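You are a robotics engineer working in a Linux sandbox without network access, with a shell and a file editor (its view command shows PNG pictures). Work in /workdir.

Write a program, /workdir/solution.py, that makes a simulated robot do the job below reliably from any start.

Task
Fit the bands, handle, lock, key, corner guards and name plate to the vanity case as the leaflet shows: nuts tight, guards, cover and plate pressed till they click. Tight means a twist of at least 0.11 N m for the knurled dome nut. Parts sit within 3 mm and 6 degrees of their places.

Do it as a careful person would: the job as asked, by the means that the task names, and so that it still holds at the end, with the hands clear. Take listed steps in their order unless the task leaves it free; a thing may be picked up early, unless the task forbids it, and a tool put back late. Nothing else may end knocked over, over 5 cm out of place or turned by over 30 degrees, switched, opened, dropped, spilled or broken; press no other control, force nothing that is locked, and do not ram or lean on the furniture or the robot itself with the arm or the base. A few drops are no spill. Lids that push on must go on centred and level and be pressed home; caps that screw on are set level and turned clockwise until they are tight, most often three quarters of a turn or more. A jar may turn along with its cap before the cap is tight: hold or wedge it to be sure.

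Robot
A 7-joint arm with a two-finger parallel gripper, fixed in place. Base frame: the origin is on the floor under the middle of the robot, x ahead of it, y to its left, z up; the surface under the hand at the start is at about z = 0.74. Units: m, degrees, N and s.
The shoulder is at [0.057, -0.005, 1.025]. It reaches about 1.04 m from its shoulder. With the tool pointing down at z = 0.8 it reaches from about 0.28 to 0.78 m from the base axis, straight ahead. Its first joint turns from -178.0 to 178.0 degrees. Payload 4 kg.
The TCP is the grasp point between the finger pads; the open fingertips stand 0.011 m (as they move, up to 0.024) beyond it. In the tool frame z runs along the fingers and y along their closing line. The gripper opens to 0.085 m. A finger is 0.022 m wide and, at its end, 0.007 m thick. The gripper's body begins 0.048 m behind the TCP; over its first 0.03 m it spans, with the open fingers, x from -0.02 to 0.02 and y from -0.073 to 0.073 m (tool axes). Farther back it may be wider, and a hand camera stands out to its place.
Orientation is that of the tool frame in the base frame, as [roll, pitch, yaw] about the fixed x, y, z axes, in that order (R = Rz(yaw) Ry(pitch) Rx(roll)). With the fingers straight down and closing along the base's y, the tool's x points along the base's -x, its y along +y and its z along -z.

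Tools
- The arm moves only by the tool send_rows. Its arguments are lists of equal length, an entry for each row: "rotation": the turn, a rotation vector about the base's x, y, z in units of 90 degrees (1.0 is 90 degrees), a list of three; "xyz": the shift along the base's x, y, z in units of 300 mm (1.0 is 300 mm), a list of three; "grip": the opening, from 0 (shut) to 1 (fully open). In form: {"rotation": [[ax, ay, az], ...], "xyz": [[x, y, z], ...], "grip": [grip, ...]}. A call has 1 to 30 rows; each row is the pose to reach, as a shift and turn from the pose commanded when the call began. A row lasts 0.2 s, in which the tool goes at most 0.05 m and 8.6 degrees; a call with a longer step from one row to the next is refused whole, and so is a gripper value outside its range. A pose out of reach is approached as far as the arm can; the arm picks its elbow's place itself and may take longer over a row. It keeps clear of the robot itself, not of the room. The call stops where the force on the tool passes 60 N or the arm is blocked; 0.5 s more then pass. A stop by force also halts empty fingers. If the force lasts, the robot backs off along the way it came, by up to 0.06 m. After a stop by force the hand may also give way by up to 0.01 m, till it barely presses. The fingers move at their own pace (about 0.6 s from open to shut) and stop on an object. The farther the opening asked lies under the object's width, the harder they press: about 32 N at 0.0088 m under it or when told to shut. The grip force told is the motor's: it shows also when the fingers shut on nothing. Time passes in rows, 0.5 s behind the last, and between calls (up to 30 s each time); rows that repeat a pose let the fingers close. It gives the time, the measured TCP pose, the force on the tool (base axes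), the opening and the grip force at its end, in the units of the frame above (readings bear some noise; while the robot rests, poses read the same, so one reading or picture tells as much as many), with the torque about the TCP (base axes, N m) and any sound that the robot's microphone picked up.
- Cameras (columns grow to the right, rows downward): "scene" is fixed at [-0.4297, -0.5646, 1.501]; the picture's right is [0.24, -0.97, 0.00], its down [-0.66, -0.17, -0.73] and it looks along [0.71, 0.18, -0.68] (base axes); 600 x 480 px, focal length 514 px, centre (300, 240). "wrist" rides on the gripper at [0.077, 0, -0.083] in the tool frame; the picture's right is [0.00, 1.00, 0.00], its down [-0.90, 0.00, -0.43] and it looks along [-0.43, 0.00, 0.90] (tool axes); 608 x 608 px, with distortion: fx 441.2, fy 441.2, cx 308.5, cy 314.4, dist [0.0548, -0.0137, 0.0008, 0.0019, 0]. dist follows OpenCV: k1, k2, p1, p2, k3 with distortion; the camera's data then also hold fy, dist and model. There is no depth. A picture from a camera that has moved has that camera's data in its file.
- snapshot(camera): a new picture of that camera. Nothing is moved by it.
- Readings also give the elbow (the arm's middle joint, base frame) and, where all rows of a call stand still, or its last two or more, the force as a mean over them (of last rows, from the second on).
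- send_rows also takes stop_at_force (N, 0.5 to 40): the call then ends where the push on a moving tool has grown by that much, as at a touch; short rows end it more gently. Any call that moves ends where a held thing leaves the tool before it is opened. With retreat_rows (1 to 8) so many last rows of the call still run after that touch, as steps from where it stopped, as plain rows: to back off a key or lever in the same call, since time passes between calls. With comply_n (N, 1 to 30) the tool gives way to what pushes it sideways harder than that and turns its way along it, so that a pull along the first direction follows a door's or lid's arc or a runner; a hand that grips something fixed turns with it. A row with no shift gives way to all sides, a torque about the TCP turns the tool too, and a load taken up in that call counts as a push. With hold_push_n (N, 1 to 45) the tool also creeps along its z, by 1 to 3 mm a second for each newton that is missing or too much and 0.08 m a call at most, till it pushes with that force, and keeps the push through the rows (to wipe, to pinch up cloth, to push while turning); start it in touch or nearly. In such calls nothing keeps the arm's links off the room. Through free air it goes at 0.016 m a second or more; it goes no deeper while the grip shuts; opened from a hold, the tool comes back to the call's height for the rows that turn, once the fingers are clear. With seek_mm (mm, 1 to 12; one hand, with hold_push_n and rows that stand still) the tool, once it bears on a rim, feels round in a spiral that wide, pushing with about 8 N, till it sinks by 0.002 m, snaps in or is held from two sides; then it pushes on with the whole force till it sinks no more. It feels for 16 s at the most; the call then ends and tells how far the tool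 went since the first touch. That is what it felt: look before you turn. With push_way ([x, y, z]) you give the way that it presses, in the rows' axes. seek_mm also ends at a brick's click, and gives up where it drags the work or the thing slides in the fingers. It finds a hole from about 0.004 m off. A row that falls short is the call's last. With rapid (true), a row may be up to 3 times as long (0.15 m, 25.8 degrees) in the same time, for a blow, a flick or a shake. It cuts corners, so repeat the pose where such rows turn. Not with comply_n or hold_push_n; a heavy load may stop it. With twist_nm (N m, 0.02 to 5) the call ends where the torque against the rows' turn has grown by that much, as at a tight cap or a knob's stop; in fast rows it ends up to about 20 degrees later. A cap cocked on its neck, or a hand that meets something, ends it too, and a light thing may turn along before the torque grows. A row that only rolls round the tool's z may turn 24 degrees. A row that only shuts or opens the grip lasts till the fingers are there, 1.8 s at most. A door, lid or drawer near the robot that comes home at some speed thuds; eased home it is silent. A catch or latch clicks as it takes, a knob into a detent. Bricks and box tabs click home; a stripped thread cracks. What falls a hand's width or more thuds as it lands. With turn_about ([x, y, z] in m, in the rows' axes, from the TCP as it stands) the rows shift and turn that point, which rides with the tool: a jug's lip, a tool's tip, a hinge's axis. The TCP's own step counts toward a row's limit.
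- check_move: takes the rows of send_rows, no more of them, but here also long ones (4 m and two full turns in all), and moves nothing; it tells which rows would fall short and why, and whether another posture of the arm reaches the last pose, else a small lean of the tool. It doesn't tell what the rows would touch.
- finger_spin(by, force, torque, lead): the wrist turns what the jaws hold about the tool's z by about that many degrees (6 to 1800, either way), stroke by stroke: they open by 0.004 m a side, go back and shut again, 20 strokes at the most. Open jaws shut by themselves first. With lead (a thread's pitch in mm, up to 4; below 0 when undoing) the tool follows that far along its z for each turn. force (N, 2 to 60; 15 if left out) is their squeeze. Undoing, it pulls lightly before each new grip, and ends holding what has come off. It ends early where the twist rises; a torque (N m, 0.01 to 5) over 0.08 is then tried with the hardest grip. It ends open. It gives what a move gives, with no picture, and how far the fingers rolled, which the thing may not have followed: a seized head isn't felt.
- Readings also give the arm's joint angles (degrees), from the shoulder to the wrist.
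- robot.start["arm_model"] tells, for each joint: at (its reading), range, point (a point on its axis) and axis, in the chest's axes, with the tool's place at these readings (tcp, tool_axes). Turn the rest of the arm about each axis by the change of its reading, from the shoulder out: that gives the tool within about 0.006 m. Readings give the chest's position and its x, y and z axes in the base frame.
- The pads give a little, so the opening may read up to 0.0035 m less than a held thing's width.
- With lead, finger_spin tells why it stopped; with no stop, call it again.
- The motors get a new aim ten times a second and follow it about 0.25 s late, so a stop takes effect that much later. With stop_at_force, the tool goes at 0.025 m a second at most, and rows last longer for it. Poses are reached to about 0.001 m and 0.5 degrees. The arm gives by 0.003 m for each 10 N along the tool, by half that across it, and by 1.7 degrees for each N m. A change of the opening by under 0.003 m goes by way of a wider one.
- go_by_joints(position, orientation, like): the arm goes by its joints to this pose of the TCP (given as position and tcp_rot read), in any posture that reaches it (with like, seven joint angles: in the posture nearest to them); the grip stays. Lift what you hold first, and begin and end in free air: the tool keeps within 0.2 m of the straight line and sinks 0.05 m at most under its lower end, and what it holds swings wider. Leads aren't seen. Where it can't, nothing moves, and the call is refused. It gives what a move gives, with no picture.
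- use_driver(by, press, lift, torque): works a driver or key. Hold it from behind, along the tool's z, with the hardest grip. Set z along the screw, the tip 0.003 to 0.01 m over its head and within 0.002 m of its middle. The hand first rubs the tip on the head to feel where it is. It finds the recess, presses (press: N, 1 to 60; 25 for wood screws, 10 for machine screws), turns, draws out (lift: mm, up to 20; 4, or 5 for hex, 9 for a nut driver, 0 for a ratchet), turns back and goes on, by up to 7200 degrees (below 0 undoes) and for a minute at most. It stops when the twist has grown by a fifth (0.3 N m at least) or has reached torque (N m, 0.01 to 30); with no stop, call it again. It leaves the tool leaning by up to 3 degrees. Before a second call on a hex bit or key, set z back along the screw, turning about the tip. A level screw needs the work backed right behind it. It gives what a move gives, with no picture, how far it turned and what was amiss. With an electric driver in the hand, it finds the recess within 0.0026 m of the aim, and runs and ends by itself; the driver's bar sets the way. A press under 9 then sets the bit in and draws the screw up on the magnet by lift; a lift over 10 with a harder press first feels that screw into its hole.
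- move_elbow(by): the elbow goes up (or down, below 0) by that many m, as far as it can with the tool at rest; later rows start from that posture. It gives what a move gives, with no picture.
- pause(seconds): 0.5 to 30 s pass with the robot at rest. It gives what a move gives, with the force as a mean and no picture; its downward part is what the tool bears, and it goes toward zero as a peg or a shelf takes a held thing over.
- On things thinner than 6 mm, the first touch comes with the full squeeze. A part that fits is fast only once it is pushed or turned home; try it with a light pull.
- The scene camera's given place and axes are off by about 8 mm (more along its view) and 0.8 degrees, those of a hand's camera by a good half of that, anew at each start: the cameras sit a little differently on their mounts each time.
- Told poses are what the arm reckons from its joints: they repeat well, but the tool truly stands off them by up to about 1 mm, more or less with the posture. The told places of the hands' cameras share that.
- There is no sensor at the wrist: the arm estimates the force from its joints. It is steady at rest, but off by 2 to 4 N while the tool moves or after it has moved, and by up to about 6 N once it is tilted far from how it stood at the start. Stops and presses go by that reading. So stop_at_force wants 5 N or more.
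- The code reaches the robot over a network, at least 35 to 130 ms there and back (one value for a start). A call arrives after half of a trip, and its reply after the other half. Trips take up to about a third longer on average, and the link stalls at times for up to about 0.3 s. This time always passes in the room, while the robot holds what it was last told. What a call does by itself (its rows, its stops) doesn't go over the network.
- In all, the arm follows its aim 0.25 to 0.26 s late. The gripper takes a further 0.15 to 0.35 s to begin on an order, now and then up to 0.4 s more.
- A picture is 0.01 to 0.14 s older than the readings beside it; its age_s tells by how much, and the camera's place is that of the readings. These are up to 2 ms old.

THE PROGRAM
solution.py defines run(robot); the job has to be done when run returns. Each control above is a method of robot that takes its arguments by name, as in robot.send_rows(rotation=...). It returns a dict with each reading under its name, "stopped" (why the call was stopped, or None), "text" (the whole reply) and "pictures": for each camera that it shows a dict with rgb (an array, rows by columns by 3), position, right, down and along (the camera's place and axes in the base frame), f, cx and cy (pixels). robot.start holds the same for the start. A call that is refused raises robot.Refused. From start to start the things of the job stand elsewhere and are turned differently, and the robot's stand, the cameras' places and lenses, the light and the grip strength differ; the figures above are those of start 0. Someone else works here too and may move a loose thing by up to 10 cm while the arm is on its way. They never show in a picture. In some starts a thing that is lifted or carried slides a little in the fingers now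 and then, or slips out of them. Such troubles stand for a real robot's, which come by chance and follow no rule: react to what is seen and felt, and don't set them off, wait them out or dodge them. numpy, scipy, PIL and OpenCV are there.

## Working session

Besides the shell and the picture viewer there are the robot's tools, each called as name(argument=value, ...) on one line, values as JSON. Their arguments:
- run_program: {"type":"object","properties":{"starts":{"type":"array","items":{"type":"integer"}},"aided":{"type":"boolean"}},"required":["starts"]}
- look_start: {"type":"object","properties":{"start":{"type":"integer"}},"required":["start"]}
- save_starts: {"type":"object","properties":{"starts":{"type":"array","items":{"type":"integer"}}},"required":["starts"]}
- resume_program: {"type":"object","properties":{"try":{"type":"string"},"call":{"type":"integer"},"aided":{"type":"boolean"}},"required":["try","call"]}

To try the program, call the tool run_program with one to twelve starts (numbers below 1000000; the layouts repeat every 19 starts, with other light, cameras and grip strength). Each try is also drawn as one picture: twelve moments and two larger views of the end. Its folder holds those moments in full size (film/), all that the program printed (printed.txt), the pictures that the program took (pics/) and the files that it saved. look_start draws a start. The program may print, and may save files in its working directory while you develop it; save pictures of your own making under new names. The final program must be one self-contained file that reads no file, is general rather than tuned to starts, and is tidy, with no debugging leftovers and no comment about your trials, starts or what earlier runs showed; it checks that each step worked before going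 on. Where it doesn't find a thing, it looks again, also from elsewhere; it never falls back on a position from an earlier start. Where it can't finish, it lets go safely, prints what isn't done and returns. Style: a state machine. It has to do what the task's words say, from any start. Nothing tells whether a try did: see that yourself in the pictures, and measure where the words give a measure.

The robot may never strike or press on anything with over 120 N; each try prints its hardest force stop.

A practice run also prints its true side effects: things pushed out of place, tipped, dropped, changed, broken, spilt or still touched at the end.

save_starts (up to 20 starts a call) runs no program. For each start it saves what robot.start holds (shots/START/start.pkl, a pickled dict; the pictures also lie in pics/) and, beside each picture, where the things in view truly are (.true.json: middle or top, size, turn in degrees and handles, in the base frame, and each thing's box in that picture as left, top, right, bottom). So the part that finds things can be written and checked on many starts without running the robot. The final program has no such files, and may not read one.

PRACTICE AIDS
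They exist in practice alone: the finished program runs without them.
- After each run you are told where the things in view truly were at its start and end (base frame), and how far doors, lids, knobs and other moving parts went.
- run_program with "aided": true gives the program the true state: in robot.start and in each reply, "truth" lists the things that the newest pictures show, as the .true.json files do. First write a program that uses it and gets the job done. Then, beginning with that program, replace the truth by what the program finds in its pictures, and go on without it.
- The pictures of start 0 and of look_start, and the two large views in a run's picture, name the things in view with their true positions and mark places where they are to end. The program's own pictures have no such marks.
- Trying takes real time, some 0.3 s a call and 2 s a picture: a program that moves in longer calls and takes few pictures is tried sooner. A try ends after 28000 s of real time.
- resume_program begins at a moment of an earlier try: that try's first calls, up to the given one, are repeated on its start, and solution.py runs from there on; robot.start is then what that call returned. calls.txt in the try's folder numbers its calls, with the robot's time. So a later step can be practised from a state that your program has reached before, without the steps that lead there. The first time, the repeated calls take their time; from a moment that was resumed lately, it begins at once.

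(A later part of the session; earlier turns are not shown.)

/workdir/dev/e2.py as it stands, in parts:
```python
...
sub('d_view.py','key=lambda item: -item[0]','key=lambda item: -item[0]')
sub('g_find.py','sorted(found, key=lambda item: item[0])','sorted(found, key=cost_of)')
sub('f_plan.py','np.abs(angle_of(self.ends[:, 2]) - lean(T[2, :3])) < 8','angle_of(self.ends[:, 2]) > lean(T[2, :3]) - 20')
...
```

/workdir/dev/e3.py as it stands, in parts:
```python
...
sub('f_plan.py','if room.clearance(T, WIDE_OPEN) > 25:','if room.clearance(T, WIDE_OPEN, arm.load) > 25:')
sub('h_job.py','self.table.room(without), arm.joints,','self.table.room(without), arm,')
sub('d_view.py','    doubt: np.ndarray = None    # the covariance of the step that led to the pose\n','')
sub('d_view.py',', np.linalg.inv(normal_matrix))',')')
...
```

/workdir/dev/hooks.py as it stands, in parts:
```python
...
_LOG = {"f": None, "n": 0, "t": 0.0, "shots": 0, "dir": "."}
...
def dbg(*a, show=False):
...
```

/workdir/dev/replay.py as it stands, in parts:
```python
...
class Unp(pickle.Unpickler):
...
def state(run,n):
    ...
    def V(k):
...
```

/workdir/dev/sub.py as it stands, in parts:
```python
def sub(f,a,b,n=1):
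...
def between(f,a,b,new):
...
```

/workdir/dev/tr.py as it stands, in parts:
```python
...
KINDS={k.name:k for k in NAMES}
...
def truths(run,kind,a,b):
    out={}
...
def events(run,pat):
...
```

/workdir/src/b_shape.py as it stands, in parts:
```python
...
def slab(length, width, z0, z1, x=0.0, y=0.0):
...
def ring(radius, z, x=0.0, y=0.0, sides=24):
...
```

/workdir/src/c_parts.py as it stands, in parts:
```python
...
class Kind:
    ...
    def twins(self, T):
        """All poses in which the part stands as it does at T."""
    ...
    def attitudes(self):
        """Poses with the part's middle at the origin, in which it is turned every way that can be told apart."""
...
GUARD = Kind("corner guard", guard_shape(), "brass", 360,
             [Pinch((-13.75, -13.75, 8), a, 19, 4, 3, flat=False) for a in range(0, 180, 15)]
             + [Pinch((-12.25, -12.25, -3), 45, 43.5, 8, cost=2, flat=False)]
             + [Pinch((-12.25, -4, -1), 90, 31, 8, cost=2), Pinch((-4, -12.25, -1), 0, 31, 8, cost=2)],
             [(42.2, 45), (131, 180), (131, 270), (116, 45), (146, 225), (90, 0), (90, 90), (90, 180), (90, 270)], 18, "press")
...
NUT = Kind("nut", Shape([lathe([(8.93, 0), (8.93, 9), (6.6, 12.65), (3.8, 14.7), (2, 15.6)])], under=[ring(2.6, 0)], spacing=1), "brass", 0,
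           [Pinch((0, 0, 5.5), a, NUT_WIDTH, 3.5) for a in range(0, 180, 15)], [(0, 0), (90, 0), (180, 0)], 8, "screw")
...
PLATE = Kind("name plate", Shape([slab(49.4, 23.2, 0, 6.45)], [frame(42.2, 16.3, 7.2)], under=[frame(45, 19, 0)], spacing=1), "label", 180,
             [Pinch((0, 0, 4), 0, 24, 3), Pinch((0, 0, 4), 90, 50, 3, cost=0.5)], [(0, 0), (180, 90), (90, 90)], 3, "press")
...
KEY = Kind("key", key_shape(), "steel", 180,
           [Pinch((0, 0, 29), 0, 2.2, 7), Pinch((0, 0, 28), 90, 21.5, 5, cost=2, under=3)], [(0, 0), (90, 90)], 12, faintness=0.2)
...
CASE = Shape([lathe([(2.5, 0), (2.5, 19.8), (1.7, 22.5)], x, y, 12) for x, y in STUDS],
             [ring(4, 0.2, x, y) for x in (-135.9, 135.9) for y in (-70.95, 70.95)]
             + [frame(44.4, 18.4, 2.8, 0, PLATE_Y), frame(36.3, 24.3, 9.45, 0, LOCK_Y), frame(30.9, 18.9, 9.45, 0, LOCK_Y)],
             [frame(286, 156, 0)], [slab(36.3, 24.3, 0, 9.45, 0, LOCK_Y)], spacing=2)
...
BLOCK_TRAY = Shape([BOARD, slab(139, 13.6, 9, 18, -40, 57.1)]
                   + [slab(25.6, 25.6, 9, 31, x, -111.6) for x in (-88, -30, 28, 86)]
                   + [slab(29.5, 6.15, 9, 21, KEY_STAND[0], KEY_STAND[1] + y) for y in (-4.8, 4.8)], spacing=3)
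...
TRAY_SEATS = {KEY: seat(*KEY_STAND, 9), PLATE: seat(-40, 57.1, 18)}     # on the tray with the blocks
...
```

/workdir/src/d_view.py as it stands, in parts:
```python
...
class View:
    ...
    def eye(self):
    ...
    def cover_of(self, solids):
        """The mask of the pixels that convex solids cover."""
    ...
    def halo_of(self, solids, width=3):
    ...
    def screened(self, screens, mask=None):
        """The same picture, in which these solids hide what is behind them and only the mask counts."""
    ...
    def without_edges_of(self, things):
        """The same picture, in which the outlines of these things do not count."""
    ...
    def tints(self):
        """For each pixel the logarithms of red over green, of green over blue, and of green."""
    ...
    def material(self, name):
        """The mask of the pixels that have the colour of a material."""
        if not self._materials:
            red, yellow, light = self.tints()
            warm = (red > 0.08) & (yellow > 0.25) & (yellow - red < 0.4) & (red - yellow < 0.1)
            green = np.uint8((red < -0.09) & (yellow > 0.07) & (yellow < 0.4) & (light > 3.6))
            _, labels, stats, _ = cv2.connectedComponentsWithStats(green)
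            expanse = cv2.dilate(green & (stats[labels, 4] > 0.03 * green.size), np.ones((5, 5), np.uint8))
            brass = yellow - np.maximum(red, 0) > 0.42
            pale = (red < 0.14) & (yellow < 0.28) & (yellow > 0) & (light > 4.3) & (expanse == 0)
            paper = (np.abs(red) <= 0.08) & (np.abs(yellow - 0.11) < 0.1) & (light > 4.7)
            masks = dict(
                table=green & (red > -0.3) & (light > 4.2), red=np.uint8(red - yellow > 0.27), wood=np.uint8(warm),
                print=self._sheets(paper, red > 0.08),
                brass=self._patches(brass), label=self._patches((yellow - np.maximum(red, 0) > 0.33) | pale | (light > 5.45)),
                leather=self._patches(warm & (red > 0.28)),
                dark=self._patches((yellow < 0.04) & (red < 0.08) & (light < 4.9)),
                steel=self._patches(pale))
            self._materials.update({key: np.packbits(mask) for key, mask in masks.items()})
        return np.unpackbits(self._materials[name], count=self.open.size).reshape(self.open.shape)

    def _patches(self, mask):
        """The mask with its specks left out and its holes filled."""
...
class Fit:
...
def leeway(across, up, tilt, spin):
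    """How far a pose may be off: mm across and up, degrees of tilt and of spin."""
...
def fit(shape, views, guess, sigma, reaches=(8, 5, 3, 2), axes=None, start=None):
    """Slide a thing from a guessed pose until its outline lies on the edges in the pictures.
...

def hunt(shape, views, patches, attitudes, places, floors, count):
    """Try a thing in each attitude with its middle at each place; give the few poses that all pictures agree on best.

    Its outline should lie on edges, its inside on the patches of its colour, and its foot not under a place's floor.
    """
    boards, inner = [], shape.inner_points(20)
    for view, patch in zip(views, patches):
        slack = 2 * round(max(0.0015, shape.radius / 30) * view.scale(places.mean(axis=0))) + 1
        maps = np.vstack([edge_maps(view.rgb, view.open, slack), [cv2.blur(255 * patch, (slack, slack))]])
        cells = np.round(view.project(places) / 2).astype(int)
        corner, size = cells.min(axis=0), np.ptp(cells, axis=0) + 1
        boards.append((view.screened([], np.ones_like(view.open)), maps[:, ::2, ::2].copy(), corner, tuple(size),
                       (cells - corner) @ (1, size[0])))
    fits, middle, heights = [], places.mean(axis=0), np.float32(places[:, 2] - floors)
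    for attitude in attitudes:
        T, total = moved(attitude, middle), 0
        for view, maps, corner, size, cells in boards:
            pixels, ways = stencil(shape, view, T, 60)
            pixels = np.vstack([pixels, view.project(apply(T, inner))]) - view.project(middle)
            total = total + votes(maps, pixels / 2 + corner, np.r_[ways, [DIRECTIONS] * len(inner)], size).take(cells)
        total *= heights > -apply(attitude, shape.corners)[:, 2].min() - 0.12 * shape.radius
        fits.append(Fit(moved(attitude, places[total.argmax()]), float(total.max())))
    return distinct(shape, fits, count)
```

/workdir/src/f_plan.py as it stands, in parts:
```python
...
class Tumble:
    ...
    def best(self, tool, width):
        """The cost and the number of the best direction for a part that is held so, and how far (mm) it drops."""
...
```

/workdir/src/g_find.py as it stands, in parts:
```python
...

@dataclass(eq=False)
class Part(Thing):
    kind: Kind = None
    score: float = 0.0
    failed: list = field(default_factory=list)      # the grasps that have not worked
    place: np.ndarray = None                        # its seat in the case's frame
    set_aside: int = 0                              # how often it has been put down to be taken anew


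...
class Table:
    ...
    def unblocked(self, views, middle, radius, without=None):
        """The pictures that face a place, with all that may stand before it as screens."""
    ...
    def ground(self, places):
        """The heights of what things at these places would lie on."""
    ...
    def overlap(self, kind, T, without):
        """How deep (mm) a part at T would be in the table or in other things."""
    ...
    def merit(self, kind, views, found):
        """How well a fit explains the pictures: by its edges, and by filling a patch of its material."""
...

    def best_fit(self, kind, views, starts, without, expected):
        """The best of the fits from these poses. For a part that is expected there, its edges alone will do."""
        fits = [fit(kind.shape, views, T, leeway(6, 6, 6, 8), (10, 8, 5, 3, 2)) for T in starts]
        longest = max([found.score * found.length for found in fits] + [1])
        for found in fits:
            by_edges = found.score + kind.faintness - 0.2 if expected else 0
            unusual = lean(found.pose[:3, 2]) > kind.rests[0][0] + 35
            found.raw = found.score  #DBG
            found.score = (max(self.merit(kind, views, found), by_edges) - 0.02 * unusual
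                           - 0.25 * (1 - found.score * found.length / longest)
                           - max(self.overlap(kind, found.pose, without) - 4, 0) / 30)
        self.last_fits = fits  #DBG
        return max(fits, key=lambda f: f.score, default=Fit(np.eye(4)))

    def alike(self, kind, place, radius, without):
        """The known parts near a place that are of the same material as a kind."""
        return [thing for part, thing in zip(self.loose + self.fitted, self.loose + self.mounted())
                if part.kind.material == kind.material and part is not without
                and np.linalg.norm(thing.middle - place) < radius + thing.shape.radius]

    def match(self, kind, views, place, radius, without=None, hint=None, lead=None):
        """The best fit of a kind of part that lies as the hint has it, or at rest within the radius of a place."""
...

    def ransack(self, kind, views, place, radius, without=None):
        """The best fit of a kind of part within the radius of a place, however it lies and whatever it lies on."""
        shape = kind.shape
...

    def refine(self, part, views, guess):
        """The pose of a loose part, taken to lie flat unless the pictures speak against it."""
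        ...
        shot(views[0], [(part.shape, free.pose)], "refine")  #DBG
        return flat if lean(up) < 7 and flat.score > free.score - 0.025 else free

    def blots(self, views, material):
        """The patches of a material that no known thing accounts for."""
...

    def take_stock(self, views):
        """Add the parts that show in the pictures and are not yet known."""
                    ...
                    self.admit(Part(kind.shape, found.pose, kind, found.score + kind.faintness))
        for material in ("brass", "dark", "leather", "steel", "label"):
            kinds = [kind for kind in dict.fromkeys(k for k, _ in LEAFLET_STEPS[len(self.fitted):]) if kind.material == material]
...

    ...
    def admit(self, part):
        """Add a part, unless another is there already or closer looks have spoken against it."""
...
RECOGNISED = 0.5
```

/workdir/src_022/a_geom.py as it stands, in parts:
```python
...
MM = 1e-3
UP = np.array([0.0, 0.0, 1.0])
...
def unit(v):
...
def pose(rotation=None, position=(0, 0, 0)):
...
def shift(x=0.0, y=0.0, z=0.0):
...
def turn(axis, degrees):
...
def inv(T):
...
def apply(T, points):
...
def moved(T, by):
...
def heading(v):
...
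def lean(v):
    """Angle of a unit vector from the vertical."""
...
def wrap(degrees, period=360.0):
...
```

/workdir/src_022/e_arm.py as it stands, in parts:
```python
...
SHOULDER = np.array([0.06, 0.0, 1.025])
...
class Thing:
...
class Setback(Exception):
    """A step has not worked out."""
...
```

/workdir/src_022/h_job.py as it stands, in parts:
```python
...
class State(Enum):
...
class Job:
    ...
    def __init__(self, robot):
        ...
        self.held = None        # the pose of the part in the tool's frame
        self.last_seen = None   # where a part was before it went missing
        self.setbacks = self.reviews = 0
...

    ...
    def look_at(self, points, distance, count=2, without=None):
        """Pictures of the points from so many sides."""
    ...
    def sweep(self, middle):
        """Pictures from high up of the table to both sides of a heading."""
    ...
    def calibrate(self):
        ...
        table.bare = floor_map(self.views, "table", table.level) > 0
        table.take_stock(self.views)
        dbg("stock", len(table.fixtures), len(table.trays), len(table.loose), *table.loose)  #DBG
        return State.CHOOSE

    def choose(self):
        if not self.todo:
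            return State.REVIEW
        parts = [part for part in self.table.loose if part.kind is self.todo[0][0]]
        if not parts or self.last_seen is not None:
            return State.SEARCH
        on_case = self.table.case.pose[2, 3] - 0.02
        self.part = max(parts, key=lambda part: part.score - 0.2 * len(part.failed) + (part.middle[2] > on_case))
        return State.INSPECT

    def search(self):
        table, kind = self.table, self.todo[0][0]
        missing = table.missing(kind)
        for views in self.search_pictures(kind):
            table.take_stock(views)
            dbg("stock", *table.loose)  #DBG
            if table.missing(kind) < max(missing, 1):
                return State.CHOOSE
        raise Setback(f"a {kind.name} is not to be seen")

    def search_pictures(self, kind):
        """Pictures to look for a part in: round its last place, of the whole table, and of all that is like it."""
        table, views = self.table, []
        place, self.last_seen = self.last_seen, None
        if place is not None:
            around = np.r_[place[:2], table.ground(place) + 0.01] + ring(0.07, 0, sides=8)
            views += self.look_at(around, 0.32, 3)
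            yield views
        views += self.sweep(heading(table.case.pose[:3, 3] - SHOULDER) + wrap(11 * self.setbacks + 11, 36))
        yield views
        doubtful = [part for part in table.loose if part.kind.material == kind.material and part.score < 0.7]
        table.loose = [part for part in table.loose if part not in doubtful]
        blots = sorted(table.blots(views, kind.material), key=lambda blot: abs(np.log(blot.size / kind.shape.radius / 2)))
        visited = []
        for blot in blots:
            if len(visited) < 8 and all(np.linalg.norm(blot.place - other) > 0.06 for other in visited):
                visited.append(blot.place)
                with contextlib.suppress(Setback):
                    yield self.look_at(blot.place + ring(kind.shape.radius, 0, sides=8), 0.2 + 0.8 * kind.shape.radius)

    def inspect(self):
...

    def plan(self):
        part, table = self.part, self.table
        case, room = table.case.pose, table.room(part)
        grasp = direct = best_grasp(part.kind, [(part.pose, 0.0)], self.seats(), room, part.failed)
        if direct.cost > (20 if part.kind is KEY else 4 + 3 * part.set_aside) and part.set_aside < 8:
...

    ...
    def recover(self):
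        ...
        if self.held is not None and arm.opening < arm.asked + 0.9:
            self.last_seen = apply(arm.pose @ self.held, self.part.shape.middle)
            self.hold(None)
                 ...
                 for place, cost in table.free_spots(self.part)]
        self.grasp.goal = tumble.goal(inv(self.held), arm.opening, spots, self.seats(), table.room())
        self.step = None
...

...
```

```bash
cd /workdir && cat > /tmp/e.py <<'E'
from sub import *
sub('d_view.py','dark=self._patches((yellow < 0.04) & (red < 0.08) & (light < 4.9)),','dark=self._patches((yellow < 0.04 + np.clip(-red / 2, 0, 0.05)) & (red < 0.08) & (light < 4.9)),')
between('g_find.py','    def best_fit(self','    def alike(self','''    def best_fit(self, kind, views, starts, without, by_edges):
        """The best of the fits from these poses; by_edges tells whether they will do without the right colour."""
        fits = [fit(kind.shape, views, T, leeway(6, 6, 6, 8), (10, 8, 5, 3, 2)) for T in starts]
        if kind is PLATE:
            over = shift(*kind.shape.middle) @ turn("x", 180) @ shift(*-kind.shape.middle)
            fits = [found if label_agrees(views, found.pose) else
                    fit(kind.shape, views, found.pose @ over, leeway(2, 2, 3, 3)) for found in fits]
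        longest = max([found.score * found.length for found in fits] + [1])
        for found in fits:
            unusual = lean(found.pose[:3, 2]) > kind.rests[0][0] + 35
            found.raw = found.score  #DBG
            found.score = (max(self.merit(kind, views, found), by_edges * (found.score + kind.faintness - 0.2))
                           - 0.25 * (1 - found.score * found.length / longest) - 0.02 * unusual
                           - max(self.overlap(kind, found.pose, without) - 4, 0) / 30)
        self.last_fits = fits  #DBG
        return max(fits, key=lambda f: f.score, default=Fit(np.eye(4)))

''')
sub('g_find.py','''@dataclass(eq=False)
class Part''','''def label_agrees(views, T):
    """Whether a name plate at T shows its pale label, or else its brass back, in the picture that faces it best."""
    view = max(views, key=lambda view: abs(unit(apply(inv(T), view.eye))[2]))
    middle = view.cover_of([apply(T, slab(30, 8, 3, 4) * MM)]) & view.open > 0
    return not middle.any() or (np.median(view.tints()[1, middle]) < 0.55) == (apply(inv(T), view.eye)[2] > 0)


@dataclass(eq=False)
class Part''')
sub('g_find.py','''    set_aside: int = 0 ''','''    fallen: bool = False                            # whether it may lie in any way and on anything
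    set_aside: int = 0 ''')
between('g_find.py','    def ransack(self','    def refine(self','''    def ransack(self, kind, views, place, radius, hints=(), without=None):
        """The best fit of a kind of part within the radius of a place, however it lies and whatever it lies on."""
        shape, room = kind.shape, self.room(without)
        views = self.unblocked(views, place, shape.radius + radius, without)
        step = max(0.0014, shape.radius / 40)
        columns = np.dstack(np.meshgrid(*[np.arange(-radius, radius, step)] * 2, 0.0)).reshape(-1, 3)
        columns = columns[np.linalg.norm(columns, axis=1) < radius] + place * (1, 1, 0)
        places = (columns + np.arange(self.level + MM, self.level + 0.15, 2 * step)[:, None, None] * UP).reshape(-1, 3)
        rise = places[:, 2] - self.ground(places)
        propped = cKDTree(room.points).query(places, distance_upper_bound=shape.radius + 0.003)[0] < 1
        places = places[(rise > 0) & (propped | (rise < np.median(np.ptp(shape.corners, axis=0)) / 2 + 0.012))]
        if not views:
            return Fit(shift(*place))
        bare = [view.without_edges_of([*room.things, Thing(CASE, self.case.pose)]) for view in views]
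        loose = [solid for part in self.loose if part is not without for solid in part.solids]
        patches = [view.material(kind.material) & ~view.halo_of(loose) & (kind is not KEY) for view in views]
        starts = [start.pose for start in hunt(shape, bare, patches, kind.attitudes(), places, self.level, 16)]
        starts += [T for T in hints if np.linalg.norm((apply(T, shape.middle) - place)[:2]) < radius]
        return self.best_fit(kind, bare if kind is KEY else views, starts, without, kind is KEY)

''')
sub('d_view.py','places, floors, count):','places, floor, count):')
sub('d_view.py',"its foot not under a place's floor","its foot not under the floor")
sub('d_view.py','places[:, 2] - floors','places[:, 2] - floor')
sub('g_find.py','''        return flat if lean(up) < 7 and flat.score > free.score - 0.025 else free
''','''        found = flat if lean(up) < 7 and flat.score > free.score - 0.025 else free
        foot = min(apply(found.pose, part.shape.corners), key=itemgetter(2))
        sunk = self.ground(foot) - foot[2]
        return Fit(moved(found.pose, sunk * (0 < sunk < 3 * MM) * UP), found.score, found.length)
''')
between('g_find.py','    def take_stock(self','        for material in ("brass"','''    def look_on_trays(self, views):
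        """Add the parts that stand in places of their own on a tray."""
        for kind in TRAY_SEATS:
            for tray, place in self.tray_seats(kind):
                found = fit(kind.shape, [view.screened(tray.planes) for view in views], place, leeway(1.5, 0.5, 2, 2), (4, 3, 2))
                if found.score + kind.faintness > RECOGNISED and found.length > 40:
                    self.admit(Part(kind.shape, found.pose, kind, found.score + kind.faintness))

    def tray_seats(self, kind):
        return [(tray, tray.pose @ TRAY_SEATS[kind]) for tray in self.trays if tray.shape is BLOCK_TRAY and kind in TRAY_SEATS]

    def likely_places(self, kind, views):
        """Where blots of a kind's material lie, those most like it in size first, and how far off it may be."""
        places = []
        for blot in sorted(self.blots(views, kind.material), key=lambda blot: abs(np.log(blot.size / kind.shape.radius / 2))):
            if all(np.linalg.norm(blot.place - place) > radius + kind.shape.radius / 2 for place, radius in places):
                places.append((blot.place, min(abs(blot.size / 2 - kind.shape.radius) + 0.025, 0.065)))
        return places

    def seek(self, kind, views, place, hints):
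        """Add the likeliest part of a kind that is not yet known, from close pictures of a place."""
        hints = [*hints, *(T for _, T in self.tray_seats(kind))]
        near = [(other, radius) for other, radius in self.likely_places(kind, views)
                if 0.05 < np.linalg.norm((other - place)[:2]) < 0.25]
        parts = []
        for middle, radius in [(place, 0.065), *near[:3]]:
            if all(part.score < 0.7 for part in parts):
                found = self.ransack(kind, views, middle, radius, hints)
                dbg("ransack", kind.name, found)  #DBG
                parts.append(Part(kind.shape, found.pose, kind, found.score))
        any(part.score > RECOGNISED and self.admit(part) for part in sorted(parts, key=lambda part: -part.score))

    def take_stock(self, views):
        """Add the parts that show in the pictures and are not yet known."""
''')
sub('h_job.py','''        table.take_stock(self.views)
''','''        table.look_on_trays(self.views)
        table.take_stock(self.views)
''')
sub('h_job.py',"self.last_seen = None   # where a part was before it went missing","self.astray = None      # where a part that has gone missing was last known to be")
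between('h_job.py','    def choose(self):','    def plan(self):','''    def choose(self):
        if not self.todo:
            return State.REVIEW
        parts = [part for part in self.table.loose if part.kind is self.todo[0][0]]
        if not parts or self.astray is not None:
            return State.SEARCH
        on_case = self.table.case.pose[2, 3] - 0.02
        self.part = max(parts, key=lambda part: part.score - 0.2 * len(part.failed) + 9 * (part.middle[2] > on_case))
        return State.INSPECT

    def search(self):
        """Look for a part: round its last place, over the whole table, and closely at all that is like it."""
        table, kind = self.table, self.todo[0][0]
        known = list(table.loose)

        def turns_up(place=None, distance=0.0):
            if place is not None:
                place = np.r_[place[:2], table.ground(place) + 0.01]
                with contextlib.suppress(Setback):
                    views = self.look_at(place + ring(distance / 4.5, 0, sides=8), distance, 3)
                    table.seek(kind, views, place, [T for T, _ in self.seats(kind)[::24 if kind is NUT else 1]])
            self.part = next((part for part in table.loose if part.kind is kind and part not in known), None)
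            return self.part is not None

        def elsewhere():
            views = self.sweep(heading(table.case.pose[:3, 3] - SHOULDER) + wrap(11 * self.setbacks + 11, 36))
            table.take_stock(views)
            dbg("stock", *table.loose)  #DBG
            return turns_up() or any(turns_up(place, 0.22 + 0.8 * kind.shape.radius)
                                     for place, _ in table.likely_places(kind, views)[:3 + self.setbacks])

        if not (turns_up(self.astray, 0.24 + 0.08 * (self.setbacks % 2) + kind.shape.radius / 2) or elsewhere()):
            raise Setback(f"a {kind.name} is not to be seen")
        self.part.fallen = True
        return State.INSPECT

    def inspect(self):
        part, table = self.part, self.table
        corners = apply(part.pose, part.shape.corners)
        self.views = self.look_at(corners, 0.165 + 0.8 * part.shape.radius, 2 + part.fallen, part)
        found = Fit(part.pose) if part.fallen else table.match(part.kind, self.views, part.middle, 0.01, part, part.pose)
        if found.score < 0.65 - part.kind.faintness:
            found = table.ransack(part.kind, self.views, part.middle, 0.025, [part.pose, found.pose], part)
        dbg("match", part.kind.name, found)  #DBG
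        if found.score < RECOGNISED:
            table.loose.remove(part)
            table.mirages.append(part)
            self.astray = part.middle if self.astray is None else self.astray
            raise Setback(f"the {part.kind.name} is not where it was")
        part.pose = found.pose
        part.pose, part.score, self.astray = table.refine(part, self.views, found.pose).pose, found.score, None
        return State.PLAN

    def seats(self, kind):
        """The poses, with costs, at which a kind of part is still to be fitted."""
        return [(T, 0.0) for other, place in self.todo if other is kind for T in kind.twins(self.table.case.pose @ place)]

''')
sub('h_job.py','self.seats(), room, part.failed)','self.seats(part.kind), room, part.failed)',0)
sub('h_job.py','self.seats(), table.room())','self.seats(self.part.kind), table.room())')
sub('h_job.py','self.last_seen = apply(arm.pose @ self.held','self.astray = apply(arm.pose @ self.held')
E
./py /tmp/e.py; grep -n "last_seen\|seats()" src/*.py
cat > dev/t41.py <<'E'
"all INSPECTs of a run against the truth; prints only the doubtful ones"
from tr import *
import time
R=sys.argv[1]; tot=0; lo={}
for d in sorted(glob.glob(f'/workdir/runs/{R}_start*'))[int(sys.argv[2])::2]:
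    run=os.path.basename(d)
    for n,m in events(run,r'== INSPECT (.*)'):
        kind=KINDS[m[2].strip()]
        if len(sys.argv)>3 and not any(w in kind.name for w in sys.argv[3:]): continue
        job=state(run,n); lib._LOG['print']=False; part=job.part; table=job.table
        end=[k for k,_ in events(run,'(match|SETBACK)') if k>n]
        vs=[job.V(k) for k in job.shots if end and n<k<=end[0]]
        if job.at[1]!='INSPECT' or len(vs)<2: continue
        f=table.match(kind,vs,part.middle,0.01,part,part.pose); how='m'
        if f.score<0.65-kind.faintness or table.ground(part.middle)>0.8: f=table.ransack(kind,vs,part.middle,0.025,[part.pose,f.pose],part); how='r'
        mid=apply(f.pose,kind.shape.middle); t=min(truths(run,kind,n,end[0]),key=lambda t:np.linalg.norm(t['centre']-part.middle),default=None); tot+=1
        near=t is not None and np.linalg.norm(t['centre']-part.middle)<0.03
        if near:
            err=np.linalg.norm(t['centre']-mid)/MM; dt=abs(t['tilt']-lean(f.pose[:3,2])); lo.setdefault(kind.name,[]).append(f.score)
            if err>3+3*(kind is GUARD) or dt>8 or f.score<0.6: print(run[9:],n,kind.name[-6:],how,'s%.2f e%.2f err %d tilt %d/%d'%(f.score,f.raw,err,lean(f.pose[:3,2]),t['tilt']),flush=True)
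        elif 0.35<f.score<0.7: print(run[9:],n,kind.name[-6:],how,'s%.2f e%.2f tilt %d no truth'%(f.score,f.raw,lean(f.pose[:3,2])),flush=True)
print(tot,{k[-6:]:'%.2f'%np.median(v) for k,v in lo.items()})
E
(./py dev/t41.py 022 0 > /tmp/o0 2>&1 &  ./py dev/t41.py 022 1 > /tmp/o1 2>&1; wait); cat /tmp/o0 /tmp/o1
```

```text
0 34 band m s0.76 e0.67 err 4 tilt 8/0
0 131 band r s0.55 e0.51 tilt 175 no truth
0 180 band r s0.48 e0.40 tilt 10 no truth
0 215 band r s0.49 e0.50 tilt 170 no truth
0 317 saddle r s0.37 e0.50 err 9 tilt 61/90
0 339 saddle r s0.24 e0.83 err 1 tilt 7/5
0 487 handle r s0.41 e0.36 tilt 5 no truth
0 580 handle r s0.41 e0.35 tilt 5 no truth
0 1373 nut m s0.77 e0.72 err 5 tilt 178/0
0 1391 nut m s0.76 e0.71 err 5 tilt 179/0
0 1409 nut m s0.76 e0.70 err 6 tilt 178/0
0 1431 nut m s0.75 e0.69 err 6 tilt 178/0
0 1449 nut m s0.76 e0.70 err 6 tilt 178/0
0 1467 nut m s0.76 e0.70 err 5 tilt 178/0
0 1485 nut m s0.76 e0.71 err 5 tilt 178/0
10 144 band r s0.14 e0.22 err 42 tilt 36/90
10 298 band r s0.40 e0.39 tilt 97 no truth
10 329 band r s0.43 e0.40 tilt 9 no truth
10 966 bridge r s0.87 e0.83 err 1 tilt 16/6
10 1315 nut m s0.78 e0.73 err 5 tilt 178/0
13 599  plate r s0.60 e0.47 tilt 11 no truth
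13 609  plate r s0.56 e0.45 tilt 128 no truth
13 625  plate r s0.59 e0.49 tilt 159 no truth
13 641  plate r s0.53 e0.48 tilt 104 no truth
13 649  plate r s0.45 e0.37 tilt 125 no truth
13 725  cover r s0.66 e0.60 tilt 179 no truth
13 897 key r s0.47 e0.45 tilt 15 no truth
18 473  plate m s0.69 e0.61 tilt 172 no truth
18 746 key m s0.78 e0.78 err 4 tilt 3/2
18 781 key r s0.55 e0.57 err 1 tilt 70/73
18 813 key r s0.45 e0.46 tilt 74 no truth
18 857 key r s0.58 e0.60 tilt 76 no truth
3 224  guard m s0.69 e0.60 tilt 159 no truth
5 655  plate r s0.48 e0.45 tilt 50 no truth
5 698  plate r s0.52 e0.46 tilt 66 no truth
5 896 key r s0.42 e0.63 tilt 50 no truth
5 1003 key r s0.55 e0.57 tilt 87 no truth
232 {'band': '0.77', 'saddle': '0.87', 'handle': '0.82', 'bridge': '0.86', 'nut': '0.80', ' guard': '0.81', 'barrel': '0.79', 'key': '0.71'}
1 389  guard r s0.67 e0.61 tilt 127 no truth
1 415 barrel r s0.29 e0.22 err 30 tilt 124/0
1 565  plate r s0.53 e0.51 tilt 90 no truth
1 574  plate r s0.49 e0.50 tilt 90 no truth
1 654 key m s0.60 e0.60 err 0 tilt 2/2
1 689 key m s0.49 e0.51 tilt 93 no truth
1 704 key m s0.49 e0.53 tilt 7 no truth
1 718 key m s0.51 e0.53 tilt 3 no truth
12 120 band r s0.47 e0.38 tilt 5 no truth
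12 135 band m s0.76 e0.70 err 3 tilt 5/5
12 214 band r s0.57 e0.56 tilt 168 no truth
12 397 saddle r s0.56 e0.50 tilt 175 no truth
12 433 saddle r s0.46 e0.37 tilt 178 no truth
17 55 band r s0.08 e0.12 err 7 tilt 90/90
17 114 band r s0.42 e0.39 tilt 170 no truth
17 187 band r s0.40 e0.47 tilt 169 no truth
17 223 band r s0.54 e0.45 tilt 26 no truth
2 123 band m s0.73 e0.83 err 1 tilt 179/0
2 161 band r s0.56 e0.41 err 1 tilt 90/90
2 237 band r s0.53 e0.44 tilt 1 no truth
2 285 band m s0.80 e0.82 err 1 tilt 171/180
2 514 saddle r s0.56 e0.53 tilt 179 no truth
2 1021 nut m s0.76 e0.70 err 5 tilt 178/0
2 1043 nut r s0.81 e0.78 err 3 tilt 2/180
4 121 band m s0.73 e0.66 err 6 tilt 1/0
4 168 band r s0.45 e0.48 tilt 172 no truth
4 214 band m s0.75 e0.90 err 1 tilt 177/0
4 237 band r s0.58 e0.56 tilt 173 no truth
9 667 key r s0.65 e0.68 tilt 77 no truth
9 679 key r s0.50 e0.52 tilt 43 no truth
9 721 key r s0.46 e0.50 tilt 45 no truth
9 755 key r s0.64 e0.71 tilt 75 no truth
185 {' guard': '0.85', 'barrel': '0.76', 'key': '0.62', 'band': '0.76', 'saddle': '0.87', 'handle': '0.79', 'bridge': '0.84', 'nut': '0.85', ' plate': '0.90'}
```

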